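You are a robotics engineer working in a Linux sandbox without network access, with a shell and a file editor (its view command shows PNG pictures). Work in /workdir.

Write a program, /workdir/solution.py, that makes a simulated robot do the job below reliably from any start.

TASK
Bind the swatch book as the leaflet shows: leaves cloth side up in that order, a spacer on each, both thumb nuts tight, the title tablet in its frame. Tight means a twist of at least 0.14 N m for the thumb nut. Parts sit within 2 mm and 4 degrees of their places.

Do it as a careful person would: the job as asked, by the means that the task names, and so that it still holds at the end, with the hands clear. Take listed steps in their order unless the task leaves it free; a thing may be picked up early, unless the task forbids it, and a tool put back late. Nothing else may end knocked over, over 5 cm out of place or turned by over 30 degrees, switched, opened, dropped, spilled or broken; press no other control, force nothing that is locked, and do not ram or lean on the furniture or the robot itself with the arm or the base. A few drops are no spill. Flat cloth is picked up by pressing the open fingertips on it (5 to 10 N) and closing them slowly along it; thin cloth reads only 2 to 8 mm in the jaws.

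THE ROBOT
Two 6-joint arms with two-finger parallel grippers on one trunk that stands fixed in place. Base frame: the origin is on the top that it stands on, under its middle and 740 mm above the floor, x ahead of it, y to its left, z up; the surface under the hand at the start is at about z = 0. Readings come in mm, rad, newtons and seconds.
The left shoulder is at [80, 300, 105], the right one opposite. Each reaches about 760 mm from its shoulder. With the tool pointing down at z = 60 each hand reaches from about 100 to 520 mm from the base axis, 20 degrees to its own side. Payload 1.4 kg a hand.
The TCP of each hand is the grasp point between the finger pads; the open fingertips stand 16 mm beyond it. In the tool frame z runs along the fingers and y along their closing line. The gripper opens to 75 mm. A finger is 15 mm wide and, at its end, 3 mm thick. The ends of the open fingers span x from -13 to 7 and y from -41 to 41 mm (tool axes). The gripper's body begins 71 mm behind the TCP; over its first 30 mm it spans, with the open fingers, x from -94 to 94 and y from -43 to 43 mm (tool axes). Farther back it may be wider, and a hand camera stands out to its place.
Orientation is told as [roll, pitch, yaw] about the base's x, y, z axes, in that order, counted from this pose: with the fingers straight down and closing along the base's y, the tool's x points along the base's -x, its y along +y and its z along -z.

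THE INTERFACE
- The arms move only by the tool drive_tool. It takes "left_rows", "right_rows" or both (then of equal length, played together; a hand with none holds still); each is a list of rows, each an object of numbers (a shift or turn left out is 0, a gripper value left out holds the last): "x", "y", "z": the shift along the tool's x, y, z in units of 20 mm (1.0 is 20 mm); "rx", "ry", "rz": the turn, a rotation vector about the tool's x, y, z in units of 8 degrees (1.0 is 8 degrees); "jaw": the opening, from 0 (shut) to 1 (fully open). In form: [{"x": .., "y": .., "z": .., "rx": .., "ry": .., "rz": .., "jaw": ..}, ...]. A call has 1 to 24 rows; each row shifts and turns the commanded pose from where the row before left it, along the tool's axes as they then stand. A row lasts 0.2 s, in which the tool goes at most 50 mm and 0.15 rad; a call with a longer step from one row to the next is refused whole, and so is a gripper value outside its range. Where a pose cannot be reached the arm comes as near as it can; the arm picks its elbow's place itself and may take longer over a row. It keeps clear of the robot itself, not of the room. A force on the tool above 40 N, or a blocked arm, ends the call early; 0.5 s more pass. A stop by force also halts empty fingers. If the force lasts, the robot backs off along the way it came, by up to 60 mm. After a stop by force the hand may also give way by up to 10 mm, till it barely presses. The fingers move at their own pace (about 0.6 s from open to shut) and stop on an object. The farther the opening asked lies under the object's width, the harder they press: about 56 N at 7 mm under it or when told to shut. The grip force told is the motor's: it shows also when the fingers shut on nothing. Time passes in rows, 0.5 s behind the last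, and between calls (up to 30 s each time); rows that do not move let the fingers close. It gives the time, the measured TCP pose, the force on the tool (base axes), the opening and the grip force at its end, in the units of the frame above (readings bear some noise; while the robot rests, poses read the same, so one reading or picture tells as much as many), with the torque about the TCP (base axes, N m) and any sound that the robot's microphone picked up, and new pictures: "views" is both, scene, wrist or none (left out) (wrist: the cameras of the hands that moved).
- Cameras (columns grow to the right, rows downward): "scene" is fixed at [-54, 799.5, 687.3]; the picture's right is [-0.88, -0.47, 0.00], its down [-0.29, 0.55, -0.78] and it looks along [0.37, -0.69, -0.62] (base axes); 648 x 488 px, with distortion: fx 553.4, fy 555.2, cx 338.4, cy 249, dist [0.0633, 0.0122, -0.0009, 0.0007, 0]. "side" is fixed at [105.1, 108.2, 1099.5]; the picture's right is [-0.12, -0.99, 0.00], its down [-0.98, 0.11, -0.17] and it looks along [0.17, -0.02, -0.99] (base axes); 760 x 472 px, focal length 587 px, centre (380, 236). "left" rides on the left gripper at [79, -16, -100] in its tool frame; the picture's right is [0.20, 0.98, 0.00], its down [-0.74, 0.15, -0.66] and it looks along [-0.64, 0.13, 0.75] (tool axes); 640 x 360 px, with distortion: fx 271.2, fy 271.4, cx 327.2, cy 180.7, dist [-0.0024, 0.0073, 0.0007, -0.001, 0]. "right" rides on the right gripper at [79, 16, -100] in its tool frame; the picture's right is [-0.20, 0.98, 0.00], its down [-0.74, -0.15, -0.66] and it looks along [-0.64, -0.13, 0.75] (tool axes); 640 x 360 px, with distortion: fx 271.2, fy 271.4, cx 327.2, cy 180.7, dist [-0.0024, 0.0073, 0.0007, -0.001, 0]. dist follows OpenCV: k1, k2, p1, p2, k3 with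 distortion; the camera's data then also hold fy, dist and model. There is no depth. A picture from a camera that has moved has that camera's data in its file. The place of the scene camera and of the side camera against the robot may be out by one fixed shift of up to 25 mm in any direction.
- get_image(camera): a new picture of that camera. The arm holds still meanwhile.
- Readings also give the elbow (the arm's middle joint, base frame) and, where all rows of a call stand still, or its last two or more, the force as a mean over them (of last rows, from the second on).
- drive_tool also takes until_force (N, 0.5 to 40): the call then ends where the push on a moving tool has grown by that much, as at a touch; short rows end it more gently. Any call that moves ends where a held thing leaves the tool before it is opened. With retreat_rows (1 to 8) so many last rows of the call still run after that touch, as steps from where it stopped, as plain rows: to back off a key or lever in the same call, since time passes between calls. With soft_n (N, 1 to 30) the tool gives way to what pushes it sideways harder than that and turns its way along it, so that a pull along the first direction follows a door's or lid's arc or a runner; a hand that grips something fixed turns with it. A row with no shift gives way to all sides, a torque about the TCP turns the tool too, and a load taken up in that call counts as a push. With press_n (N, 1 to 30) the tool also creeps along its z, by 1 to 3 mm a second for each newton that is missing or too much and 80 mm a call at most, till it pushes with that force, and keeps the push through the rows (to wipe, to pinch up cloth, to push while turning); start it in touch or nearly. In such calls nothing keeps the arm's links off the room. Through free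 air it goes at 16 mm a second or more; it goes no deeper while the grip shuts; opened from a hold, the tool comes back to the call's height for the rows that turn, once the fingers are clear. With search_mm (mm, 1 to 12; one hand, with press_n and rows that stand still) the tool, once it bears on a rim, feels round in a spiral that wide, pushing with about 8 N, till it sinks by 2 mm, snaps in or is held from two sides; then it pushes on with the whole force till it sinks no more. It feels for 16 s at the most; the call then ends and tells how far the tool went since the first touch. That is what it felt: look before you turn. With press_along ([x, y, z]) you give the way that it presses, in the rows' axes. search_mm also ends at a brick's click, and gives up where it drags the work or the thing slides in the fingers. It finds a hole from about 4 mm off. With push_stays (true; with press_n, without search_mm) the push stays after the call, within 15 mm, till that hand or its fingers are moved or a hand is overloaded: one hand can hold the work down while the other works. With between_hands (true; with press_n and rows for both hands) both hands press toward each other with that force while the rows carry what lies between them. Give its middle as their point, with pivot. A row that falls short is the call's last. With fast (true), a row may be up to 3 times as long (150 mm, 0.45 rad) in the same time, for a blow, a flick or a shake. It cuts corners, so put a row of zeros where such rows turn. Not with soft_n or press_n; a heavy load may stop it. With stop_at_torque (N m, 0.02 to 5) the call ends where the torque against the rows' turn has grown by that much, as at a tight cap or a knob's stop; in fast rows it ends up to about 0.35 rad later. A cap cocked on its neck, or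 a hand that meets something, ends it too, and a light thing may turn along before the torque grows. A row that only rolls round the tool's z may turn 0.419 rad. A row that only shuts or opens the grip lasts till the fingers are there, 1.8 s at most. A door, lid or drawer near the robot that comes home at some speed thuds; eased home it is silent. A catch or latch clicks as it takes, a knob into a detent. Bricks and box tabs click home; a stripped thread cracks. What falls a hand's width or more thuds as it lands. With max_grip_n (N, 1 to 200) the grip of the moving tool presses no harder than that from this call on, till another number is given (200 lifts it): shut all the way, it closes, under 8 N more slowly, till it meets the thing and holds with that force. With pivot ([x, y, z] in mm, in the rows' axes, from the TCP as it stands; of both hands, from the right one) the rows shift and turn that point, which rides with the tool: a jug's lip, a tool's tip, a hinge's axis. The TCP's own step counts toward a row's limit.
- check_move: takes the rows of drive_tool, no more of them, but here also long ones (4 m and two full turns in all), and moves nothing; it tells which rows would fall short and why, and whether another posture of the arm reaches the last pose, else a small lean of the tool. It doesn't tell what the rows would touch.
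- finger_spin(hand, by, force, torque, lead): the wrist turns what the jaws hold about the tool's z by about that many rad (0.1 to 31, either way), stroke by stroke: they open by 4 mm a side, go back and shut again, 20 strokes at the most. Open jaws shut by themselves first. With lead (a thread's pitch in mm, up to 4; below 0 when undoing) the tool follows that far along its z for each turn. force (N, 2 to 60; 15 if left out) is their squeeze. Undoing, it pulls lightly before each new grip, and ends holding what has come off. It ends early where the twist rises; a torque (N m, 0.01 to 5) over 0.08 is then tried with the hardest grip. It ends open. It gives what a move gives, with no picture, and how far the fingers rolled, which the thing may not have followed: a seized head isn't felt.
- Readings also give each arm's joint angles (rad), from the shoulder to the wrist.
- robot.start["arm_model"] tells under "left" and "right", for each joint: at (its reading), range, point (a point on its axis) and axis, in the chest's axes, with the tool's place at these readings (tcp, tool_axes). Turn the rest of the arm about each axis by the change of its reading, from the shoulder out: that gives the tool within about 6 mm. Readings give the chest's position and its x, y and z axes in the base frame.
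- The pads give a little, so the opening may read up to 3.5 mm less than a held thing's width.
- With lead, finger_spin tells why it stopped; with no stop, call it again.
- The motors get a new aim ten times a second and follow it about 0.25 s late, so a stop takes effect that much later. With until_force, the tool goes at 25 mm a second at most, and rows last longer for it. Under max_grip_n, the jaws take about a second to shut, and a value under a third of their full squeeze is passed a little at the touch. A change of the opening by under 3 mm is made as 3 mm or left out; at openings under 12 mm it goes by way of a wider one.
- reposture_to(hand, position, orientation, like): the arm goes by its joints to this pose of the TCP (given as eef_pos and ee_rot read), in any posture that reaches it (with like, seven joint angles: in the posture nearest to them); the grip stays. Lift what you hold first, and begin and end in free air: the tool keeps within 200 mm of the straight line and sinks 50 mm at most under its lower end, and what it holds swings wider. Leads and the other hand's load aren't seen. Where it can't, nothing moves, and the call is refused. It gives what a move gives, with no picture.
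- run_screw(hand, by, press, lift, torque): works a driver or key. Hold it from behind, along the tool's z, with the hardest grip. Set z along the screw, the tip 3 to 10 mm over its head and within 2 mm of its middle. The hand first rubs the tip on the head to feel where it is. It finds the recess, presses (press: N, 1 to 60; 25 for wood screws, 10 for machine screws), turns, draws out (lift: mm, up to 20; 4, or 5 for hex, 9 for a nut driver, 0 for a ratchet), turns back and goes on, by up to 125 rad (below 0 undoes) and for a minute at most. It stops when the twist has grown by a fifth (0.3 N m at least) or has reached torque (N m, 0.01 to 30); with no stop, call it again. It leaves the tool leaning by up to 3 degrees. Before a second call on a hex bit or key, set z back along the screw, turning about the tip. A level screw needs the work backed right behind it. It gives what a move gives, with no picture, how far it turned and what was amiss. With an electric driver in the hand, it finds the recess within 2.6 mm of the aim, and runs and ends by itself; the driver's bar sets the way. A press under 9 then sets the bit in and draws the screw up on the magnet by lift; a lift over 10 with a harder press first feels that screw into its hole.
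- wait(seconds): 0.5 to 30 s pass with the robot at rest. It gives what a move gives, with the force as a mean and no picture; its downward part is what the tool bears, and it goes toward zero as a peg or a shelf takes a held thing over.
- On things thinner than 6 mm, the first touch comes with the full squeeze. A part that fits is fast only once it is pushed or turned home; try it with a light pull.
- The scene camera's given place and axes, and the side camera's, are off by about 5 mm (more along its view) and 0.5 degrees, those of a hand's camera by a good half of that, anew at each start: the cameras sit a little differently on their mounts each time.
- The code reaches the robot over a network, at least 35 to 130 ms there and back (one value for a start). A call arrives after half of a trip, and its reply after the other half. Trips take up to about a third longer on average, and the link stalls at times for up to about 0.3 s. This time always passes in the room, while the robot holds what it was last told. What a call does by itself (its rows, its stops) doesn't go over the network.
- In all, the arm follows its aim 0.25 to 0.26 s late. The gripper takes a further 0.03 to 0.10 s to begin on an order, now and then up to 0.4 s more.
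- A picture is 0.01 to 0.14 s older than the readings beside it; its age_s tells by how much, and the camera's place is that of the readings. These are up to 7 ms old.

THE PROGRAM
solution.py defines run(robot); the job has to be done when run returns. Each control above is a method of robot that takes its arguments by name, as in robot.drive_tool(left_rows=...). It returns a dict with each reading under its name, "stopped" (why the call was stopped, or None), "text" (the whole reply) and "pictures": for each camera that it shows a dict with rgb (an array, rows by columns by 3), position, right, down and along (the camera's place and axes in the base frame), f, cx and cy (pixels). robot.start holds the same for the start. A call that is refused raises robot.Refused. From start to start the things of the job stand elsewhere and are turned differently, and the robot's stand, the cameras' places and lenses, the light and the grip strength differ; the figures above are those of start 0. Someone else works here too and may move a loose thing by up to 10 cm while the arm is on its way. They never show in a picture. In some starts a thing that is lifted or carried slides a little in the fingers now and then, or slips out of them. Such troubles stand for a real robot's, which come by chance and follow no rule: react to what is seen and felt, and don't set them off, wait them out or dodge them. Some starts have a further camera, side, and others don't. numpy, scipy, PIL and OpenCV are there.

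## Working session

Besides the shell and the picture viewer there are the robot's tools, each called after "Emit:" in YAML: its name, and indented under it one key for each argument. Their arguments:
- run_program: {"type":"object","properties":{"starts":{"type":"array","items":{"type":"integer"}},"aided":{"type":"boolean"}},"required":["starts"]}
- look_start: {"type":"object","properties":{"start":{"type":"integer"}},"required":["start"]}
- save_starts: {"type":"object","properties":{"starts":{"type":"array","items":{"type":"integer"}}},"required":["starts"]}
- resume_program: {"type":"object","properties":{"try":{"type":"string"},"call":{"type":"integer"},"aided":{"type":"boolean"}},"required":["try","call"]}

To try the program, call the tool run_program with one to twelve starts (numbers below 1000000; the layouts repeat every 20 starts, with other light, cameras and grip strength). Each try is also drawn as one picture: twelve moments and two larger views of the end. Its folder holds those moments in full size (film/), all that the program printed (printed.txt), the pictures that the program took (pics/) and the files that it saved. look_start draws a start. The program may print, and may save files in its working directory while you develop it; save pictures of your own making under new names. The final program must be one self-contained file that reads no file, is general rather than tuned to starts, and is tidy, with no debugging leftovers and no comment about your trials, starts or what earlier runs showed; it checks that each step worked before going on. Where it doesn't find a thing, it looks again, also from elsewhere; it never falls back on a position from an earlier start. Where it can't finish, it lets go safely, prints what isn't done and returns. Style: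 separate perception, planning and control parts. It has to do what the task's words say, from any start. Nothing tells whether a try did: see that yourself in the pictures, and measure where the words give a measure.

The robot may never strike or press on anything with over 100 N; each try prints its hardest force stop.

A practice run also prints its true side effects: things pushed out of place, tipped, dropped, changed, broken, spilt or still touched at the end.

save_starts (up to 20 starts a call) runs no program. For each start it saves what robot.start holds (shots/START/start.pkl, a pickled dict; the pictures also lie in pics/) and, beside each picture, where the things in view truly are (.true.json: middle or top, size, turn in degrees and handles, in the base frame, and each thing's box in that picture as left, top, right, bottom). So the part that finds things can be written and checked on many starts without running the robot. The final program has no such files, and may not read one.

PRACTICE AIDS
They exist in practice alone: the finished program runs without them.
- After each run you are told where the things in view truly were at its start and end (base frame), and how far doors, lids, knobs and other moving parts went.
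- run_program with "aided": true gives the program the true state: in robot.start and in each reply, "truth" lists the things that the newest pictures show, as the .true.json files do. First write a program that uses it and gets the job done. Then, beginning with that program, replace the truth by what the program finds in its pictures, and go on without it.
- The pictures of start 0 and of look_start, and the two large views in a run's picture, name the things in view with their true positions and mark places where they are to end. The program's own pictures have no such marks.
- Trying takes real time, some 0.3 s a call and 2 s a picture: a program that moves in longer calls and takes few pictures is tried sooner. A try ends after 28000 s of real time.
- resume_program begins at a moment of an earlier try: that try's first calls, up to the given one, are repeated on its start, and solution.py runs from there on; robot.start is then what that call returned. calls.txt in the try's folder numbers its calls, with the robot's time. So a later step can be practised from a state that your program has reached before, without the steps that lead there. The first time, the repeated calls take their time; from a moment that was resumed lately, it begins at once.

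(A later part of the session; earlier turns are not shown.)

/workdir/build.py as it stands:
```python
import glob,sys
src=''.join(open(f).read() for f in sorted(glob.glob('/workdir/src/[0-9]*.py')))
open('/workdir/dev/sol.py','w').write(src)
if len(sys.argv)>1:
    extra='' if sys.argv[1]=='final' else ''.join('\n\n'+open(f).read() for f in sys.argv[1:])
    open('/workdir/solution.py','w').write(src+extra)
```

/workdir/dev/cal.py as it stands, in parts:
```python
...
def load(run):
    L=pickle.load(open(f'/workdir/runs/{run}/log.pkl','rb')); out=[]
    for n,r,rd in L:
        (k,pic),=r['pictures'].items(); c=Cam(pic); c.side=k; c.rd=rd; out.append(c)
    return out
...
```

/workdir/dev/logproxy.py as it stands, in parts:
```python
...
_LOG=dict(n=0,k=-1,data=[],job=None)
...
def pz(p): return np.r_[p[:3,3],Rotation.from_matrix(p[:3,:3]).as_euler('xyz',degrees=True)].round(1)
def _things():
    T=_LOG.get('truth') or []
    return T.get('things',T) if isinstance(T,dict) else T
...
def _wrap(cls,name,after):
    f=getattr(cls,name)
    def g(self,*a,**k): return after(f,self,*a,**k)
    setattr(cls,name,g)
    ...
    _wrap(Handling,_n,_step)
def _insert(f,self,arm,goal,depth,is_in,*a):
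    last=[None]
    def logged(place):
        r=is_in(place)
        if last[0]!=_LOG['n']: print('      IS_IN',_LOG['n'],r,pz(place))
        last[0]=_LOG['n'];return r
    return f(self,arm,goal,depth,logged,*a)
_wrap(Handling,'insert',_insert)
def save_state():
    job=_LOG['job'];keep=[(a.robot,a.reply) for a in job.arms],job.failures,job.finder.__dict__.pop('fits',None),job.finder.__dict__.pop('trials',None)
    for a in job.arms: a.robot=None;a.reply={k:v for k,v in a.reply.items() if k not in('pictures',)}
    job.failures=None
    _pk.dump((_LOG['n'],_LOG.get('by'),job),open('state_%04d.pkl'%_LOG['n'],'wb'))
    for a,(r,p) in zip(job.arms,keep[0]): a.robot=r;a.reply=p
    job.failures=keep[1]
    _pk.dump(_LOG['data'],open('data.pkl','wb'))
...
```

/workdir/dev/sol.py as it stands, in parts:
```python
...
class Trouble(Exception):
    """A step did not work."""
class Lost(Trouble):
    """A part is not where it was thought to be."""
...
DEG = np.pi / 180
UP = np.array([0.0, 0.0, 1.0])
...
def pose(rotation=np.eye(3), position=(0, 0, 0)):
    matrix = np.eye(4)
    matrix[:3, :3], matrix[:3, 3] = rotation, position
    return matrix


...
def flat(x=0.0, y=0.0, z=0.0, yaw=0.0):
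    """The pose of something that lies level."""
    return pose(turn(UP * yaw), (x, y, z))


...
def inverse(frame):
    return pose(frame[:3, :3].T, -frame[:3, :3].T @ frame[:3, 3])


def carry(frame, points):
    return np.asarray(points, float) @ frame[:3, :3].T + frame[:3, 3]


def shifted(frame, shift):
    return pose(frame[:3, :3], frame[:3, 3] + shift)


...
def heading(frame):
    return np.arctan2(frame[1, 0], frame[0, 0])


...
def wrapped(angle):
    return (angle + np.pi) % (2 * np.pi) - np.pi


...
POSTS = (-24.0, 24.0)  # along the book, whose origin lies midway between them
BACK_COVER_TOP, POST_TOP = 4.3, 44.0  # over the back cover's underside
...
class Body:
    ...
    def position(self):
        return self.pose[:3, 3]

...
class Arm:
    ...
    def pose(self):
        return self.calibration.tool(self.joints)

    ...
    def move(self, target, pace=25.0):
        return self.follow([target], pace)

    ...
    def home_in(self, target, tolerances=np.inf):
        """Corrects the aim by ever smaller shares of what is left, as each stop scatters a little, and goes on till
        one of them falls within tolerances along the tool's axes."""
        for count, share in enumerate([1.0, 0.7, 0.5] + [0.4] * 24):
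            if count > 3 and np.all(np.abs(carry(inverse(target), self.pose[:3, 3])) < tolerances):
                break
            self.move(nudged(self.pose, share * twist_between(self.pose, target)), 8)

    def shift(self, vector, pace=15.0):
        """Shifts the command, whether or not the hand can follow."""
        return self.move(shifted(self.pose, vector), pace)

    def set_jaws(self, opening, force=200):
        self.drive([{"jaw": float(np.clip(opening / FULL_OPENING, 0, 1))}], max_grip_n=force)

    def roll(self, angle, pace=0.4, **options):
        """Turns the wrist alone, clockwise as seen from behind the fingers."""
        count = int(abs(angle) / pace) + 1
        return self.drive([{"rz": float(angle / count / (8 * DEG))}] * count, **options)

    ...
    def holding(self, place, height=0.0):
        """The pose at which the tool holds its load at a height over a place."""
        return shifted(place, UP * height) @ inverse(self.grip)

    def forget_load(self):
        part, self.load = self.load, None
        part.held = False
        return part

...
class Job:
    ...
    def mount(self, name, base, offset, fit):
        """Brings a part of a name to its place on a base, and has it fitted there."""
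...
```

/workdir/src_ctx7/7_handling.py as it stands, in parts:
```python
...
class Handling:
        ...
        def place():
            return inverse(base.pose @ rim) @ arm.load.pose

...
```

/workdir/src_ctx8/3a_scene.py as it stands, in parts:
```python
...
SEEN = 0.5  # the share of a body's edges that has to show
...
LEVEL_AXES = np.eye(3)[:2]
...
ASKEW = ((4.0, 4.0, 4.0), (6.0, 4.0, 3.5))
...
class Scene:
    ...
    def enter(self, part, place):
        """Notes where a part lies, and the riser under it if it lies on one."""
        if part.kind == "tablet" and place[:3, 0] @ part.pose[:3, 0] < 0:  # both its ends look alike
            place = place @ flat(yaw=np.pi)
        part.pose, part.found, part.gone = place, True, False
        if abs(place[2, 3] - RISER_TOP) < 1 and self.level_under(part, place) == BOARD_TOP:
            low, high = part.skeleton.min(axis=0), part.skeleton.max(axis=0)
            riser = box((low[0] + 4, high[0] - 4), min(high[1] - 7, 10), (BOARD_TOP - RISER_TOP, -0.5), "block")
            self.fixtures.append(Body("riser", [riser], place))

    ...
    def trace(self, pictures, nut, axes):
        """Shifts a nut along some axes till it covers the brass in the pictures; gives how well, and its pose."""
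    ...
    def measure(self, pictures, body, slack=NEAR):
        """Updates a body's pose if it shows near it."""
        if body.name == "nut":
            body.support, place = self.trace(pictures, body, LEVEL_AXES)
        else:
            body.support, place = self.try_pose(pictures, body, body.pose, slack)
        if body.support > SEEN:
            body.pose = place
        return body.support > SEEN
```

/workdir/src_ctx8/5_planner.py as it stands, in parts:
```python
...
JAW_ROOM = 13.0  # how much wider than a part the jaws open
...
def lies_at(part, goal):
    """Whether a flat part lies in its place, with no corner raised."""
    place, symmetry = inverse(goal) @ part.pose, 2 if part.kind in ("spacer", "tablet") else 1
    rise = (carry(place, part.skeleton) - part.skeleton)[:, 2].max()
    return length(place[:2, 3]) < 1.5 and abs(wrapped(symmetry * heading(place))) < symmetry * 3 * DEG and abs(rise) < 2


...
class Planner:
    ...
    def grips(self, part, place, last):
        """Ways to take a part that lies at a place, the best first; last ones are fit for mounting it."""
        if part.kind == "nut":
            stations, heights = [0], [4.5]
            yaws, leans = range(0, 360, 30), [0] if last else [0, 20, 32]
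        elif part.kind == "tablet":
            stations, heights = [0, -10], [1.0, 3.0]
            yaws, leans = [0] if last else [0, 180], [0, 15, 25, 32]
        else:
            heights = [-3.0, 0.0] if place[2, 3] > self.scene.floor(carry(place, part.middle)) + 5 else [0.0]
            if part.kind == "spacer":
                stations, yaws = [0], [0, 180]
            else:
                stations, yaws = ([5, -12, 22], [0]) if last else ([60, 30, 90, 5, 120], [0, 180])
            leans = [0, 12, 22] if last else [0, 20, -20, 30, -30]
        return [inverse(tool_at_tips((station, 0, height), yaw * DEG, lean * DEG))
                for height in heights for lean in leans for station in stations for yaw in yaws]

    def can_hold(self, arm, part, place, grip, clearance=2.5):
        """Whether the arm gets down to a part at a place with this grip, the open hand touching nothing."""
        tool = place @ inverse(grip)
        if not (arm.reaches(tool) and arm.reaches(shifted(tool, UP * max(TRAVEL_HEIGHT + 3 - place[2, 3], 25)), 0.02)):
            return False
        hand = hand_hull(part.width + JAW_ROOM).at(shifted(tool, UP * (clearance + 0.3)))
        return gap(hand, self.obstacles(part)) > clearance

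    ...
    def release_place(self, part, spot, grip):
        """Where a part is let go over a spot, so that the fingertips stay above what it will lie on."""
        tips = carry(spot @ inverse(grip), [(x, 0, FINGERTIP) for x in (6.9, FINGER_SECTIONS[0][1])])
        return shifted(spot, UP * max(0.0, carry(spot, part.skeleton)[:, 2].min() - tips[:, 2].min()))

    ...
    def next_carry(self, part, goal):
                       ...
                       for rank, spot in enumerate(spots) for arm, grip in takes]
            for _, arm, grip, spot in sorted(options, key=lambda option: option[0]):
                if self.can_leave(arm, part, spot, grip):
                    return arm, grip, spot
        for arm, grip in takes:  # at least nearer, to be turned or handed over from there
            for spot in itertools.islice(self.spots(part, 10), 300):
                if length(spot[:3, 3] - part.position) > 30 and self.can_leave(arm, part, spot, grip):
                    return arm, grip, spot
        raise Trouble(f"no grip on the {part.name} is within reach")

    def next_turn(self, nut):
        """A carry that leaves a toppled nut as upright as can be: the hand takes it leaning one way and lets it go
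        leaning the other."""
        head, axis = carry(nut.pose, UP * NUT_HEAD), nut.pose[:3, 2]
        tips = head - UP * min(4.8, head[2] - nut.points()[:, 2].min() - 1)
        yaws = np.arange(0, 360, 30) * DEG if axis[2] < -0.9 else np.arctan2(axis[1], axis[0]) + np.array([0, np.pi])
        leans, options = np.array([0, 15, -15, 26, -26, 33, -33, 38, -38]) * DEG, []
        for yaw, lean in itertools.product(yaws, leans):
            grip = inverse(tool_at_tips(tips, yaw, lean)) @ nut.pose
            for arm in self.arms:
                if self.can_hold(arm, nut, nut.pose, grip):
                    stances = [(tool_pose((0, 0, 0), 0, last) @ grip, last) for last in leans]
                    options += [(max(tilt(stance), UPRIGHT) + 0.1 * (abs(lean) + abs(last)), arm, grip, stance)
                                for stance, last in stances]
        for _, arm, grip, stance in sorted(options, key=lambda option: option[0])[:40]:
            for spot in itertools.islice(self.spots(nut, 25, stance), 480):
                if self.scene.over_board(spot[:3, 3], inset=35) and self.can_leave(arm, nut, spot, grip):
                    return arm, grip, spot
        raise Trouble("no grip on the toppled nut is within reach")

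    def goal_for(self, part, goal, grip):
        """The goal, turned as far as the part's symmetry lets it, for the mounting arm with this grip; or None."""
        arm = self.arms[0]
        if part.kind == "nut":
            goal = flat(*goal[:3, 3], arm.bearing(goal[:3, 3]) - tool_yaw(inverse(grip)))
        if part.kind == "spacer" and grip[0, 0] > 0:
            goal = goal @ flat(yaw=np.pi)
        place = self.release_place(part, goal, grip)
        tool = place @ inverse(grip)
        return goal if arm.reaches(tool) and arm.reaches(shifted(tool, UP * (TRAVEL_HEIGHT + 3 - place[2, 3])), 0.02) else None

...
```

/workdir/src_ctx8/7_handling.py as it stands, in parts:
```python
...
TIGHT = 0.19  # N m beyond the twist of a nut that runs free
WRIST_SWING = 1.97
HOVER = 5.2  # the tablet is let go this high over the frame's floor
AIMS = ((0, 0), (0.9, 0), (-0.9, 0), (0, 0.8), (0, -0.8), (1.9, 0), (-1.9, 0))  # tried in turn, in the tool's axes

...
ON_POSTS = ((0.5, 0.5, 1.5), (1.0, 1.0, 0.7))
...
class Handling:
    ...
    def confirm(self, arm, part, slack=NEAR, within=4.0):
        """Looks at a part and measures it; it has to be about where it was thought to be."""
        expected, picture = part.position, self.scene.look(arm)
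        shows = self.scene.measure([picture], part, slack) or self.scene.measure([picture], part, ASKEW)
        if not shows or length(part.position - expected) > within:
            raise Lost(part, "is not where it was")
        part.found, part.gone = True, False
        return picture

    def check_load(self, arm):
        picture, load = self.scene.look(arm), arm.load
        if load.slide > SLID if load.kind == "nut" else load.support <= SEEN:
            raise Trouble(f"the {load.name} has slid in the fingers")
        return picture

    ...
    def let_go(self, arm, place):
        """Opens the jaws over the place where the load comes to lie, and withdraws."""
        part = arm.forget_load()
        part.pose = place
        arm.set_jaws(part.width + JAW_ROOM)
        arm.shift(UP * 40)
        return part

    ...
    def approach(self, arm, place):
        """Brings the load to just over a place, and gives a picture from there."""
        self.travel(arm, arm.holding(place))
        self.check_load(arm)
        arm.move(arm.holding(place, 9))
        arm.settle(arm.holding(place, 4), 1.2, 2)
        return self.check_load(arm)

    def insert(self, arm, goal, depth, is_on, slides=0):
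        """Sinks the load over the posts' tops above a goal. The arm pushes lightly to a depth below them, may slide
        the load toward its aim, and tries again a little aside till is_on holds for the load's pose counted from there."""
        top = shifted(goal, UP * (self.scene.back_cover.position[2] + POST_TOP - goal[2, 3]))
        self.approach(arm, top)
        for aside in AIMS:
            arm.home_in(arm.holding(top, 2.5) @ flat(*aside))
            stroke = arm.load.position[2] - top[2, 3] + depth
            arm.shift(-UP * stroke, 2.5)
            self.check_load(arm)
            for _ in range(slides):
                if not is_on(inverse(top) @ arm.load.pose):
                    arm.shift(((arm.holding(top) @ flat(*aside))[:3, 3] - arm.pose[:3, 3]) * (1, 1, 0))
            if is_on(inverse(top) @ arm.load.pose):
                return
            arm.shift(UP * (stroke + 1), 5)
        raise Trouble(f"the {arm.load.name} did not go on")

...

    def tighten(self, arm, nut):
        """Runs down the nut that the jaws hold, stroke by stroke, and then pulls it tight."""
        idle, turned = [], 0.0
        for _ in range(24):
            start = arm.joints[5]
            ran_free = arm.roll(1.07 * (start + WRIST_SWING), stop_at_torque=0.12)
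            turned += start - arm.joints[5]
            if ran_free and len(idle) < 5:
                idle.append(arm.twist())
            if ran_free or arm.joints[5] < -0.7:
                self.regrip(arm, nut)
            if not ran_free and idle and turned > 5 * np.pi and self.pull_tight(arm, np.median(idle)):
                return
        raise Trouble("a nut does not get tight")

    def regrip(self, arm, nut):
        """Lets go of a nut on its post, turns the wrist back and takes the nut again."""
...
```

```bash
cd /workdir && python - <<'E'
import re
def sub(path, old, new, cnt=1):
    s=open(path).read(); assert s.count(old)>=1,(path,old); open(path,'w').write(s.replace(old,new,cnt))
H='src/7_handling.py'
s=open(H).read()
a=s.index('    def insert(self'); b=s.index('    def tighten(self')
s=s[:a]+'''    def posts_top(self, goal):
        return shifted(goal, UP * (self.scene.back_cover.position[2] + POST_TOP - goal[2, 3]))

    def press(self, arm, top, aside, depth):
        """Aims the load from just over the posts' top and pushes it lightly to a depth below; gives the pose that it
        gets to, counted from the top."""
        arm.home_in(arm.holding(top, 2.5) @ flat(*aside))
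        arm.shift(-UP * (arm.load.position[2] - top[2, 3] + depth), 2.5)
        self.check_load(arm)
        return inverse(top) @ arm.load.pose

    def insert(self, arm, top, depth, is_on):
        """Presses the load over the posts, and tries again a little aside till is_on holds for its pose."""
        for aside in AIMS:
            if is_on(self.press(arm, top, aside, depth)):
                return
            arm.shift(UP * (depth + 3.5), 5)
        raise Trouble(f"the {arm.load.name} did not go on")

    def thread(self, arm, goal):
        """Slips the held part over the posts, down to its goal."""
        part, base, top = arm.load, self.scene.back_cover, self.posts_top(goal)
        self.approach(arm, top)
        self.insert(arm, top, 7, lambda place: carry(place, [(x, 0, 0) for x in POSTS])[:, 2].max() < -3)
        arm.move(arm.holding(self.planner.release_place(part, goal, arm.grip), 0.5), 8)
        self.let_go(arm, goal)
        picture = self.confirm(arm, part, ON_POSTS)
        if part.position[2] - goal[2, 3] > 1.8:
            raise Trouble(f"the {part.name} hangs on the posts")
        part.pose = flat(*part.position[:2], goal[2, 3], heading(part.pose))
        self.scene.measure([picture], base, base.slack)

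    def gauge(self, arm, top):
        """Feels how far the held nut is from the camera, by setting its rim on the post's top."""
        excess = self.press(arm, top, (0, 4), 5)[2, 3] + GIVE
        sight = carry(arm.grip, arm.load.middle) - arm.mount[:3, 3]
        arm.grip = shifted(arm.grip, sight * excess / sight[2])
        arm.shift(UP * 8, 5)
        if abs(excess) > 4:
            raise Trouble("the nut did not meet its post")

    def screw(self, arm, goal):
        """Sets the held nut on its post and turns it tight."""
        top = self.posts_top(goal)
        self.approach(arm, top)
        self.gauge(arm, top)
        self.insert(arm, top, 5, lambda place: place[2, 3] + GIVE < -0.75)
        nut = arm.forget_load()
        nut.pose, nut.fitted = goal, True
        try:
            arm.roll(1.0, stop_at_torque=0.12)  # only as far as to catch the thread, as the grip may be off centre
            self.regrip(arm, nut)
            self.tighten(arm, nut)
        finally:
            arm.set_jaws(nut.width + JAW_ROOM)
            arm.shift(UP * 40)

'''+s[b:]
s=s.replace('''WRIST_SWING = 1.97
''','''WRIST_SWING = 1.97
GIVE = 0.7  # by this much a nut seems to sink when it is pushed on a post's top
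''')
s=s.replace("turned > 5 * np.pi","turned > 5.5 * np.pi")
s=s.replace('''        shows = self.scene.measure([picture], part, slack) or self.scene.measure([picture], part, ASKEW)
        if not shows or''','''        slacks = [slack] if part.kind == "nut" else [slack, ASKEW]
        if not any(self.scene.measure([picture], part, slack) for slack in slacks) or''')
open(H,'w').write(s)
S='src/3a_scene.py'
sub(S,'''        if body.name == "nut":
            body.support, place = self.trace(pictures, body, LEVEL_AXES)
        else:
            body.support''','''        body.support, place = self.trace(pictures, body, LEVEL_AXES) if body.name == "nut" else (0.0, None)
        if body.support <= SEEN:
            body.support''')
sub(S,'''if part.kind == "tablet" and place''','''if part.kind in ("spacer", "tablet") and place''')
P='src/5_planner.py'
sub(P,'''        if part.kind == "spacer" and grip[0, 0] > 0:
            goal = goal @ flat(yaw=np.pi)
''','')
sub(P,'''stations, yaws = [0], [0, 180]''','''stations, yaws = [0], [0] if last else [0, 180]''')
sub(P,'''+ 5 else [0.0]''','''+ 5 else [0.0, 1.5]''')
sub(P,'''(clearance + 0.3)''','''(clearance + 1.2)''')
sub(P,'''"""The goal, turned as far as the part's symmetry lets it, for the mounting arm with this grip; or None."""''','''"""The goal, for a nut turned to suit the wrist, if the mounting arm reaches it with this grip; or None."""''')
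sub(P,'''    place, symmetry = inverse(goal) @ part.pose, 2 if part.kind in ("spacer", "tablet") else 1
''','''    place = inverse(goal) @ part.pose
''')
sub(P,'''abs(wrapped(symmetry * heading(place))) < symmetry * 3 * DEG''','''abs(heading(place)) < 3 * DEG''')
sub(P,'''raise Trouble(f"no grip on the {part.name} is within reach")''','''raise Lost(part, "offers no grip within reach")''')
sub(P,'''raise Trouble("no grip on the toppled nut is within reach")''','''raise Lost(nut, "has toppled and offers no grip within reach")''')
E
cat dev/u4.py; cat src/2_edges.py | sed -n 1,307p
```

```text
from util import *
import json,glob
exec(open('/workdir/dev/stub.py').read())
def layout(i):
    th={}
    for f in glob.glob(f'/workdir/shots/{i}/pics/*.true.json'):
        for t in json.load(open(f))['things']: th[(t['name'],tuple(t['centre']))]=t
    return [k[1][1] for k in th if k[0]=='binding board'][0],[k[1] for k in th if k[0]=='thumb nut']
def desc(place,grip):
    T=place@inverse(grip);loc=inverse(grip)
    return 'st%d yaw%d lean%d'%(loc[0,3],np.arctan2(-T[0,1],T[1,1])/DEG,np.arcsin(-T[2,0])/DEG)
def job(i):
    class R: start=pickle.load(open(f'/workdir/shots/{i}/start.pkl','rb'))
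    by,nuts=layout(i);sc=Scene();fill_scene(sc,by,nuts);P=Planner(sc,[Arm(R,'left'),Arm(R,'right')]);out=['%d %s %s'%(i,by,nuts)]
    out.append('views %s %s leaflet %d'%([len(P.table_views(a,FIRST_VIEWS)) for a in P.arms],[len(P.table_views(a,FURTHER_VIEWS)) for a in P.arms],len(P.leaflet_views())))
    order=['red leaf','spacer','yellow leaf','spacer','green leaf','spacer','blue leaf','spacer','purple leaf','spacer','front cover','nut','nut','tablet'];h=4.5
    for name in order:
        p=min([p for p in sc.parts if p.name==name and not p.fitted],key=lambda p:length(p.centre-P.arms[0].foot))
        goal=shifted(sc.back_cover.pose,UP*h)
        if p.kind=='tablet': goal=goal@flat(100,0,0)
        s_='   %s [%d views]'%(name,len(P.views_of(p.centre,90)))
        for k in range(4):
            t=time.time()
            try: a,g,s=P.next_carry(p,goal)
            except Trouble as e: s_+=' NONE '+str(e);break
            t=time.time()-t
            if V or t>2 or k>1: s_+=' | %s %s %s t%.1f'%(a.side,desc(p.pose,g),'' if s is None else ('->',s[:2,3].round().tolist(),round(heading(s)/DEG)),t)
            else: s_+=' '+a.side[0]
            if s is None: break
            p.pose=s
        p.pose=goal;p.fitted=True;h+=p.thickness
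        out.append(s_)
    return ('\n' if V else ';').join(out)
V=os.environ.get('V')
if __name__=='__main__':
    from multiprocessing import Pool
    for r in Pool(2).imap(job,[int(x) for x in sys.argv[1:]] or range(20)): print(r.replace('   ','').replace(' [3 views]',''))


# ======================================================================================================
# Perception: fitting bodies and the camera to the edges in a picture
# ======================================================================================================

# Relative changes of R, G and B as brightness and two hues; shadows hardly change the hues.
OPPONENT = np.array([[1 / 3, 1 / 3, 1 / 3], [0.9, 0.0, -0.9], [-0.5, 1.0, -0.5]])
LIGHTINGS = ((0.4, 1.0), (0.9, 1.0), (0.7, 0.45))  # how bright upright faces, and a held body, may be
FARTHEST = 600.0  # edges beyond this distance are not used
GAMMA = 1.7  # edges blur evenly in RGB values raised to this power


class Picture:
    """A hand camera's picture. Its pose has x to the right, y down and z along the view."""

    def __init__(self, data, place):
        self.rgb = data["rgb"].astype(np.float32)
        self.focal = np.array([data["f"], data.get("fy", data["f"])])
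        self.centre = np.array([data["cx"], data["cy"]])
        self.distortion = np.array(data.get("dist", np.zeros(5)), float)
        self.pose = place
        self.covered = np.zeros(self.rgb.shape[:2], np.uint8)
        self.plan = None

    @property
    def eye(self):
        return self.pose[:3, 3]

    def project(self, points):
        """Pixels of points; those behind the camera or far aside land outside the picture."""
        local = (points - self.eye) @ self.pose[:3, :3]
        depth = np.maximum(local[..., 2], 1e-3)
        x, y = np.clip(local[..., 0] / depth, -2, 2), np.clip(local[..., 1] / depth, -2, 2)
        k1, k2, p1, p2, k3 = self.distortion
        r2 = x * x + y * y
        gain = 1 + r2 * (k1 + r2 * (k2 + r2 * k3))
        bent = [x * gain + 2 * p1 * x * y + p2 * (r2 + 2 * x * x), y * gain + p1 * (r2 + 2 * y * y) + 2 * p2 * x * y]
        return np.stack(bent, axis=-1) * self.focal + self.centre

    def cover(self, body, margin):
        """Marks the pixels that a body, the hand, takes up."""
        self.covered[:] = 0
        for solid in body.shape:
            outline = cv2.convexHull(self.project(carry(body.pose, solid.corners)).round().astype(np.int32))
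            cv2.fillConvexPoly(self.covered, outline, 1)
        self.covered = cv2.dilate(self.covered, np.ones((2 * margin + 1,) * 2, np.uint8))

    def shows(self, pixels, border=3):
        size = np.array(self.covered.shape[::-1])
        inside = np.all((pixels >= border) & (pixels <= size - 1 - border), axis=-1)
        nearest = np.clip(pixels, 0, size - 1).astype(int)
        return inside & (self.covered[nearest[..., 1], nearest[..., 0]] == 0)

    def shows_well(self, body, distance):
        return length(body.centre - self.eye) < distance and self.shows(self.project(body.points())).mean() > 0.6

    def colours(self, pixels):
        """Colours at a two-dimensional array of pixels."""
        pixels = pixels.astype(np.float32)
        return cv2.remap(self.rgb, pixels[..., 0], pixels[..., 1], cv2.INTER_LINEAR, borderMode=cv2.BORDER_REPLICATE)


def cast_rays(bodies, eye, targets):
    """What the rays through the targets meet: the share of the way to it, its colour, if it is upright and held."""
    rays = targets - eye
    way = np.full(len(rays), np.inf)
    colour = np.tile(np.array(COLOURS["table"], float), (len(rays), 1))
    upright, held = np.zeros((2, len(rays)), bool)
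    for body in bodies:
        local_eye, local_rays = carry(inverse(body.pose), eye), rays @ body.pose[:3, :3]
        for solid in body.shape:
            normals = solid.planes[:, :3]
            speed = local_rays @ normals.T
            crossing = -(normals @ local_eye + solid.planes[:, 3]) / np.where(speed == 0, 1e-12, speed)
            entries = np.where(speed < 0, crossing, -np.inf)
            entry, leave = entries.max(axis=1), np.where(speed >= 0, crossing, np.inf).min(axis=1)
            hit = (entry > 0) & (entry < leave) & (entry < way)
            way[hit], colour[hit], held[hit] = entry[hit], COLOURS[solid.colour], body.held
            upright[hit] = (normals @ body.pose[2, :3])[entries[hit].argmax(axis=1)] < 0.5
    return way, colour, upright, held


def edge_points(picture, body, spacing):
    """Points on a body's edges, about spacing pixels apart, and the edges' directions there."""
    eye = carry(inverse(body.pose), picture.eye)
    segments = carry(body.pose, np.vstack([solid.edges(eye) for solid in body.shape if solid.sharp]))
    spans = segments[:, 1] - segments[:, 0]
    sizes = length(spans)
    counts = np.where(sizes < 4, 1, sizes - 2).astype(int) * (sizes > 0.7)
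    index = np.repeat(np.arange(len(segments)), counts)
    along = np.arange(len(index)) - np.repeat(np.cumsum(counts) - counts / 2 - 0.5, counts)
    directions = unit(spans)[index]
    points = segments.mean(axis=1)[index] + along[:, None] * directions
    pixels = picture.project(points)
    steps = np.minimum(length(np.diff(pixels, axis=0, prepend=pixels[:1])), spacing)
    keep = np.diff(np.cumsum(steps) // spacing, prepend=-1) > 0
    keep &= picture.shows(pixels) & (length(points - picture.eye) < FARTHEST)
    return points[keep], directions[keep]


def visible_edges(picture, bodies, scene, spacing):
    """For points on the edges that should show: where they are, whose they are, their colour steps under each
    lighting, their pixels, the normals there, and how many pixels a shift moves them along these."""
    found = [edge_points(picture, body, spacing * min(1.0, body.size / 60)) for body in bodies]
    owner = np.concatenate([np.full(len(points), k) for k, (points, _) in enumerate(found)])
    points, directions = (np.vstack(column) for column in zip(*found))
    distance = length(points - picture.eye)
    aside = unit(np.cross(points - picture.eye, directions)) * (0.8 * distance / picture.focal[0])[:, None]
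    met = cast_rays(scene, picture.eye, np.vstack([points, points + aside, points - aside]))
    way, colour, upright, held = (value.reshape(3, len(points), *value.shape[1:]) for value in met)
    steps = []
    for side_light, hand_light in LIGHTINGS:
        _, ahead, behind = colour * (np.where(upright, side_light, 1.0) * np.where(held, hand_light, 1.0))[..., None]
        steps.append((ahead - behind) / ((ahead + behind) / 2 + 8) @ OPPONENT.T)
    steps = np.stack(steps, axis=1)
    mirrored = np.all(colour[1:] == COLOURS["brass"], axis=(0, 2))  # brass on brass shows only reflections
    keep = ((1 - way[0]) * distance < 0.15) & (length(steps).max(axis=1) > 0.12) & ~mirrored
    points = points[keep]
    pixels = picture.project(points)
    slopes = np.stack([picture.project(points + 0.01 * axis) - pixels for axis in np.eye(3)], axis=1) / 0.01
    normals = unit(np.einsum("nij,ni->nj", slopes, directions[keep]))[:, ::-1] * (-1, 1)
    normals *= np.sign(np.einsum("nij,ni,nj->n", slopes, aside[keep], normals))[:, None]
    return points, owner[keep], steps[keep], pixels, normals, np.einsum("nij,nj->ni", slopes, normals)


class Outline:
    """The edges of some bodies as they should show in some pictures."""

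    def __init__(self, pictures, bodies, scene, spacing=5):
        views = [visible_edges(picture, bodies, scene, spacing) for picture in pictures]
        self.views = [(picture, *view[3:5]) for picture, view in zip(pictures, views) if len(view[0])]
        self.points, self.owner, self.steps, self.pixels, _, self.gains = map(np.concatenate, zip(*views))
        self.sure = length(self.steps).min(axis=1) > 0.15

    def motion(self, origin):
        """How far each point moves across its edge, in pixels, for a twist about origin."""
        return np.hstack([self.gains, np.cross(self.points - origin, self.gains)])

    def evidence(self, reach, step):
        """Offsets across the edges, and how much of the expected colour step is seen at each."""
        offsets = np.arange(-reach - 3, reach + 3 + step / 2, step)
        profiles, shown = [], []
        for picture, pixels, normals in self.views:
            line = pixels[:, None] + offsets[:, None] * normals[:, None]
            tangents = normals[:, None, ::-1] * (1, -1)
            profiles.append(np.mean([picture.colours(line + k * tangents) for k in (-2, -1, 0, 1, 2)], axis=0))
            shown.append(picture.shows(line, border=1))
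        profile = (np.concatenate(profiles) + 8) ** GAMMA
        slope = gaussian_filter1d(profile, 0.7 / step, axis=1, order=1) / step / GAMMA
        seen = slope / gaussian_filter1d(profile, 3 / step, axis=1) @ OPPONENT.T / 0.36
        sizes = np.maximum(length(self.steps), 0.25)
        share = (np.einsum("nsc,nhc->nsh", seen, unit(self.steps)) / np.minimum(sizes, 0.8)[:, None]).max(axis=2)
        keep = np.abs(offsets) <= reach + 1e-6
        return offsets[keep], (share * np.concatenate(shown))[:, keep]

    def matches(self, reach):
        """The offset of the nearest good edge at each point, and whether there is one."""
        offsets, share = self.evidence(reach, 0.5)
        peaks = (share[:, 1:-1] >= share[:, :-2]) & (share[:, 1:-1] > share[:, 2:])
        merit = peaks * np.minimum(share[:, 1:-1], 1) * np.exp(-0.5 * (offsets[1:-1] / (0.6 * reach)) ** 2)
        best, rows = merit.argmax(axis=1) + 1, np.arange(len(share))
        before, peak, after = share[rows, best - 1], share[rows, best], share[rows, best + 1]
        offset = offsets[best] + 0.25 * (before - after) / np.minimum(before - 2 * peak + after, -1e-6)
        found = (peak > 0.25) & peaks[rows, best - 1]
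        return np.where(found, offset, 0.0), found


def search_twist(outline, motion, covariance, rng):
    """The twist that lays the outline on the most edges, by drawing ever closer samples from the prior."""
    width = np.percentile(np.sqrt(np.einsum("ni,ij,nj->n", motion, covariance, motion)), 75)
    reach = int(np.clip(3 * width + 2, 4, 45))
    _, share = outline.evidence(reach, 1.0)
    share = np.pad(np.clip(2 * share - 0.2, 0, 1), ((0, 0), (1, 1)))
    rows, information = np.arange(len(share)), np.linalg.inv(covariance)
    mean, scatter = np.zeros(6), covariance * 1.5
    for blur in np.geomspace(max(width / 3, 0.8), 0.6, int(5 + min(width, 7))):
        smooth = gaussian_filter1d(share, blur, axis=1, mode="constant") * np.sqrt(blur)
        twists = mean + rng.standard_normal((1500, 6)) @ np.linalg.cholesky(scatter + 1e-5 * covariance).T
        columns = np.clip((twists @ motion.T + reach + 1.5).astype(int), 0, share.shape[1] - 1)
        score = smooth[rows, columns].sum(axis=1) - 0.4 * np.einsum("ki,ij,kj->k", twists, information, twists)
        best = twists[np.argsort(-score)[:40]]
        mean, scatter = best.mean(axis=0), np.cov(best.T) * 1.6
    return mean


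class Fit:
    """Moves the bodies with slack, and the camera of the first picture, till the edges agree with the pictures."""

    def __init__(self, pictures, covariance, bodies, scene=None):
        self.pictures, self.picture, self.bodies, self.scene = pictures, pictures[0], bodies, scene or bodies
        self.rng = np.random.default_rng(0)
        self.camera_prior = self.picture.pose, covariance
        self.priors = {body: (self.own_pose(body), spread(body.pose, *body.slack)) for body in bodies if body.slack}
        self.covariance = covariance
        self.support, self.count = {}, {}

    def own_pose(self, body):
        """A held body's prior rides with the camera."""
        return inverse(self.picture.pose) @ body.pose if body.held else body.pose

    def prior_pose(self, body):
        return self.picture.pose @ self.priors[body][0] if body.held else self.priors[body][0]

    def move_camera(self, twist):
        before = self.picture.pose
        self.picture.pose = nudged(before, twist)
        for body in self.scene:
            if body.held:
                body.pose = self.picture.pose @ inverse(before) @ body.pose

    def search_camera(self, landmarks, scale=1.0):
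        outline = Outline(self.pictures, landmarks, self.scene, spacing=8)
        if len(outline.points) >= 15:
            motion = -outline.motion(self.picture.eye)
            self.move_camera(search_twist(outline, motion, self.camera_prior[1] * scale ** 2, self.rng))

    def search_body(self, body, scale=1.0):
        outline = Outline(self.pictures, [body], self.scene)
        if len(outline.points) >= 8:
            motion = outline.motion(body.position)
            body.pose = nudged(body.pose, search_twist(outline, motion, self.priors[body][1] * scale ** 2, self.rng))

    def refine(self, reaches=(3.0, 2.0, 2.0)):
        """Robust Gauss-Newton steps on all poses together. Notes the share of each body's edges that was seen."""
        free = list(self.priors)
        held = np.array([body.held for body in self.bodies])
        prior = np.zeros((6 + 6 * len(free),) * 2)
        for k, covariance in enumerate([self.camera_prior[1]] + [self.priors[body][1] for body in free]):
            prior[6 * k:6 * k + 6, 6 * k:6 * k + 6] = np.linalg.inv(covariance)
        self.support, self.count = dict.fromkeys(self.bodies, 0.0), dict.fromkeys(self.bodies, 0)
        for reach in reaches:
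            outline = Outline(self.pictures, self.bodies, self.scene)
            if len(outline.points) == 0:
                return
            offset, found = outline.matches(reach)
            owned = {body: outline.owner == k for k, body in enumerate(self.bodies)}
            motion = np.hstack([-outline.motion(self.picture.eye) * ~held[outline.owner, None]]
                               + [outline.motion(body.position) * owned[body][:, None] for body in free])
            pull = prior @ np.concatenate([twist_between(self.picture.pose, self.camera_prior[0])]
                                          + [twist_between(body.pose, self.prior_pose(body)) for body in free])
            step = np.zeros(len(prior))
            for scale in (1.5, 0.8, 0.5, 0.5):
                weight = found / (1 + ((offset - motion @ step) / scale) ** 2) / 0.8 ** 2
                information = motion.T @ (motion * weight[:, None]) + prior
                step = np.linalg.solve(information, motion.T @ (weight * offset) + pull)
            self.move_camera(step[:6])
            for k, body in enumerate(free, start=1):
                body.pose = nudged(body.pose, step[6 * k:6 * k + 6])
            agrees = found & (np.abs(offset - motion @ step) < 1.0)
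            for body, mine in owned.items():
                self.count[body] = np.sum(mine & outline.sure)
                self.support[body] = np.sum(mine & outline.sure & agrees) / max(self.count[body], 1)
            self.covariance = np.linalg.inv(information)[:6, :6]


class Silhouette:
    """The brass that a picture shows around a point, drawn on a plane through the point that faces the camera.
    Where other brass is known to be, nothing counts."""

    CELL, REACH = 0.5, 17.0

    def __init__(self, picture, point, others):
        self.eye, self.point = picture.eye, point
        self.axes = np.linalg.svd((point - self.eye)[None])[2][1:]
        steps = np.arange(-self.REACH, self.REACH + self.CELL / 2, self.CELL)
        self.grid = np.stack(np.meshgrid(steps, steps, indexing="ij"), axis=-1)
        pixels = picture.project(point + self.grid @ self.axes)
        self.red, _, blue = np.moveaxis(picture.colours(pixels) + 8, -1, 0)
        self.shown = picture.shows(pixels, border=1)
        self.shown &= ~binary_dilation(self.draw(others) > 0, iterations=3)
        warmth = (self.red - blue) / (self.red + blue)
        outer = (length(self.grid) > 14) & (self.shown | (self.shown.mean() < 0.2))
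        brass = warmth > 0.6 * np.percentile(warmth[length(self.grid) < 8], 60) + 0.4 * np.median(warmth[outer])
        glint = self.red > 1.15 * np.percentile(self.red[outer], 90)
        self.mask = binary_opening(binary_fill_holes(binary_closing(brass | glint)), np.ones((5, 5))) & self.shown

    def project(self, points):
        rays, sight = points - self.eye, self.point - self.eye
        return (rays * (sight @ sight / np.maximum(rays @ sight, 1))[..., None] - sight) @ self.axes.T

    def draw(self, bodies, shift=0.0):
        """The share of each cell that the brass of these bodies takes up."""
        canvas = np.zeros(np.multiply(self.shown.shape, 4), np.uint8)
        for body in bodies:
            for solid in body.shape:
                if solid.colour == "brass":
                    cells = (self.project(carry(body.pose, solid.corners)) + shift + self.REACH) / self.CELL
                    corners = np.clip(cells[:, ::-1] * 4 + 1.5, -1e4, 1e4).round().astype(np.int32)
                    cv2.fillConvexPoly(canvas, cv2.convexHull(corners), 255)
        return cv2.resize(canvas, self.shown.shape, interpolation=cv2.INTER_AREA) / 255 * self.shown

    def miss(self, body):
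        """The way from the middle of a body's silhouette to that of the brass."""
        drawn, seen = (np.tensordot(mask, self.grid, 2) / max(mask.sum(), 1) for mask in (self.draw([body]), self.mask))
        return seen - drawn

    def overlap(self, body):
        """How well a body covers the brass once their middles are laid together: 1 at best, less if little shows."""
        drawn = self.draw([body], self.miss(body))
        return np.minimum(drawn, self.mask).sum() / max(np.maximum(drawn, self.mask).sum(), 200 / self.CELL ** 2)

    def is_dark_at(self, point):
        """Whether there is a dark spot, such as a bore, near a point."""
        distance = length(self.grid - self.project(point))
        around = np.median(self.red[(distance > 4) & (distance < 6)])
        return cv2.GaussianBlur(self.red, (0, 0), 2)[distance < 3.5].min() < 0.45 * around
```

```bash
cd /workdir && python - <<'E'
s=open('dev/logproxy.py').read()
a=s.index('def _insert(');b=s.index('def save_state')
s=s[:a]+'''def _press(f,self,arm,top,aside,depth):
    r=f(self,arm,top,aside,depth);print('      PRESS',_LOG['n'],arm.load.name,aside,pz(r),'tool xy',(inverse(arm.holding(top))@arm.pose)[:2,3].round(1),[t['centre'] for t in _things() if arm.load.kind=='nut' and 'nut' in t['name'] and t['centre'][2]>50]);return r
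_wrap(Handling,'press',_press)
'''+s[b:]
open('dev/logproxy.py','w').write(s)
E
cat dev/stub.py; python build.py && cd dev && time OMP_NUM_THREADS=1 python u4.py 0 1 2 3 4 5
```

```text
def true_parts(by,nuts):
    L=[(c+' leaf',flat(353,by+dy,14)) for c,dy in dict(yellow=215,purple=305,blue=395,red=-305,green=-395).items()]
    L+=[('front cover',flat(353,by-215,14))]+[('spacer',flat(255,by+dy,14,-90*DEG)) for dy in (160,270,380,-270,-380)]+[('tablet',flat(455,by+80,14,-90*DEG))]
    return L+[('nut',flat(x,y,z-7)) for x,y,z in nuts]
def fill_scene(scene,by,nuts):
    scene.anchor(flat(330,by+57,0,-90*DEG))
    for name,place in true_parts(by,nuts):
        p=[p for p in scene.parts if p.name==name and not p.found][0];p.pose=place;p.found=True
        lo,hi=p.skeleton.min(0),p.skeleton.max(0)
        if name!='nut': scene.fixtures.append(Body('riser',[box((lo[0]+4,hi[0]-4),min(hi[1]-7,10),(-8,-.5),'block')],p.pose))
    scene.fixtures.append(Body('leaflet',leaflet_shape(),flat(550,by,6)@pose(turn((0,30*DEG,0)))))
0 90.0 [(472.0, 90.0, 13.0), (391.0, 118.0, 13.0)];views [4, 4] [6, 6] leaflet 6;red leaf | right st120 yaw0 lean0 ('->', [236.0, 58.0], -70) t16.0 l;spacer l;yellow leaf l;spacer l;green leaf | right st120 yaw0 lean0 ('->', [236.0, 58.0], -70) t15.3 l;spacer l l;blue leaf l;spacer l;purple leaf l;spacer r l;front cover l;nut l;nut l;tablet l
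1 -10.0 [(405.0, 113.0, 13.0), (220.0, -100.0, 13.0)];views [4, 4] [6, 6] leaflet 6;red leaf | right st60 yaw0 lean0 ('->', [407.0, -16.0], -80) t34.6 l;spacer l;yellow leaf l;spacer l;green leaf | right st60 yaw0 lean0 ('->', [407.0, -16.0], -80) t36.7 l;spacer l;blue leaf l;spacer r l;purple leaf l;spacer r l;front cover | right st90 yaw0 lean0 ('->', [417.0, -25.0], -90) t42.1 l;nut l;nut l;tablet l
2 90.0 [(272.0, 45.0, 13.0), (239.0, -64.0, 13.0)];views [4, 4] [6, 6] leaflet 6;red leaf | right st90 yaw0 lean0 ('->', [413.0, 72.0], -80) t11.2 l;spacer l;yellow leaf l;spacer l;green leaf | right st90 yaw0 lean0 ('->', [413.0, 72.0], -80) t12.9 l;spacer | left st0 yaw90 lean0 ('->', [225.0, 88.0], -160) t3.4 l;blue leaf l;spacer l;purple leaf l;spacer | right st0 yaw90 lean0 ('->', [225.0, 88.0], -160) t4.0 l;front cover l;nut l;nut l;tablet l
3 40.0 [(467.0, 192.0, 13.0), (562.0, -287.0, 7.0)];views [4, 4] [6, 6] leaflet 6;red leaf | right st120 yaw0 lean0 ('->', [239.0, -2.0], -80) t11.8 l;spacer l;yellow leaf l;spacer l;green leaf | right st120 yaw0 lean0 ('->', [239.0, -2.0], -80) t12.2 l;spacer l;blue leaf l;spacer r l;purple leaf l;spacer r l;front cover | right st60 yaw0 lean0 ('->', [226.0, -19.0], -60) t11.1 l;nut l;nut r l;tablet l
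4 40.0 [(381.0, -97.0, 13.0), (258.0, 68.0, 13.0)];views [4, 4] [6, 6] leaflet 6;red leaf | right st120 yaw0 lean0 ('->', [239.0, -2.0], -80) t19.1 l;spacer l;yellow leaf l;spacer l;green leaf | right st120 yaw0 lean0 ('->', [239.0, -2.0], -80) t18.7 l;spacer l;blue leaf l;spacer | right st0 yaw90 lean0 ('->', [225.0, 2.0], -150) t2.2 l;purple leaf l;spacer | right st0 yaw90 lean0 ('->', [225.0, 2.0], -150) t2.7 l;front cover | right st60 yaw0 lean0 ('->', [226.0, -19.0], -60) t10.4 l;nut l;nut r l;tablet l
5 90.0 [(297.0, -57.0, 13.0), (210.0, 134.0, 13.0)];views [4, 4] [6, 6] leaflet 6;red leaf | right st90 yaw0 lean0 ('->', [413.0, 72.0], -80) t6.9 l;spacer l;yellow leaf l;spacer l;green leaf | right st90 yaw0 lean0 ('->', [413.0, 72.0], -80) t9.0 l;spacer l l;blue leaf l;spacer l;purple leaf l;spacer r l;front cover l;nut l;nut l;tablet l
real	2m45.527s
user	5m0.322s
sys	0m0.214s
```

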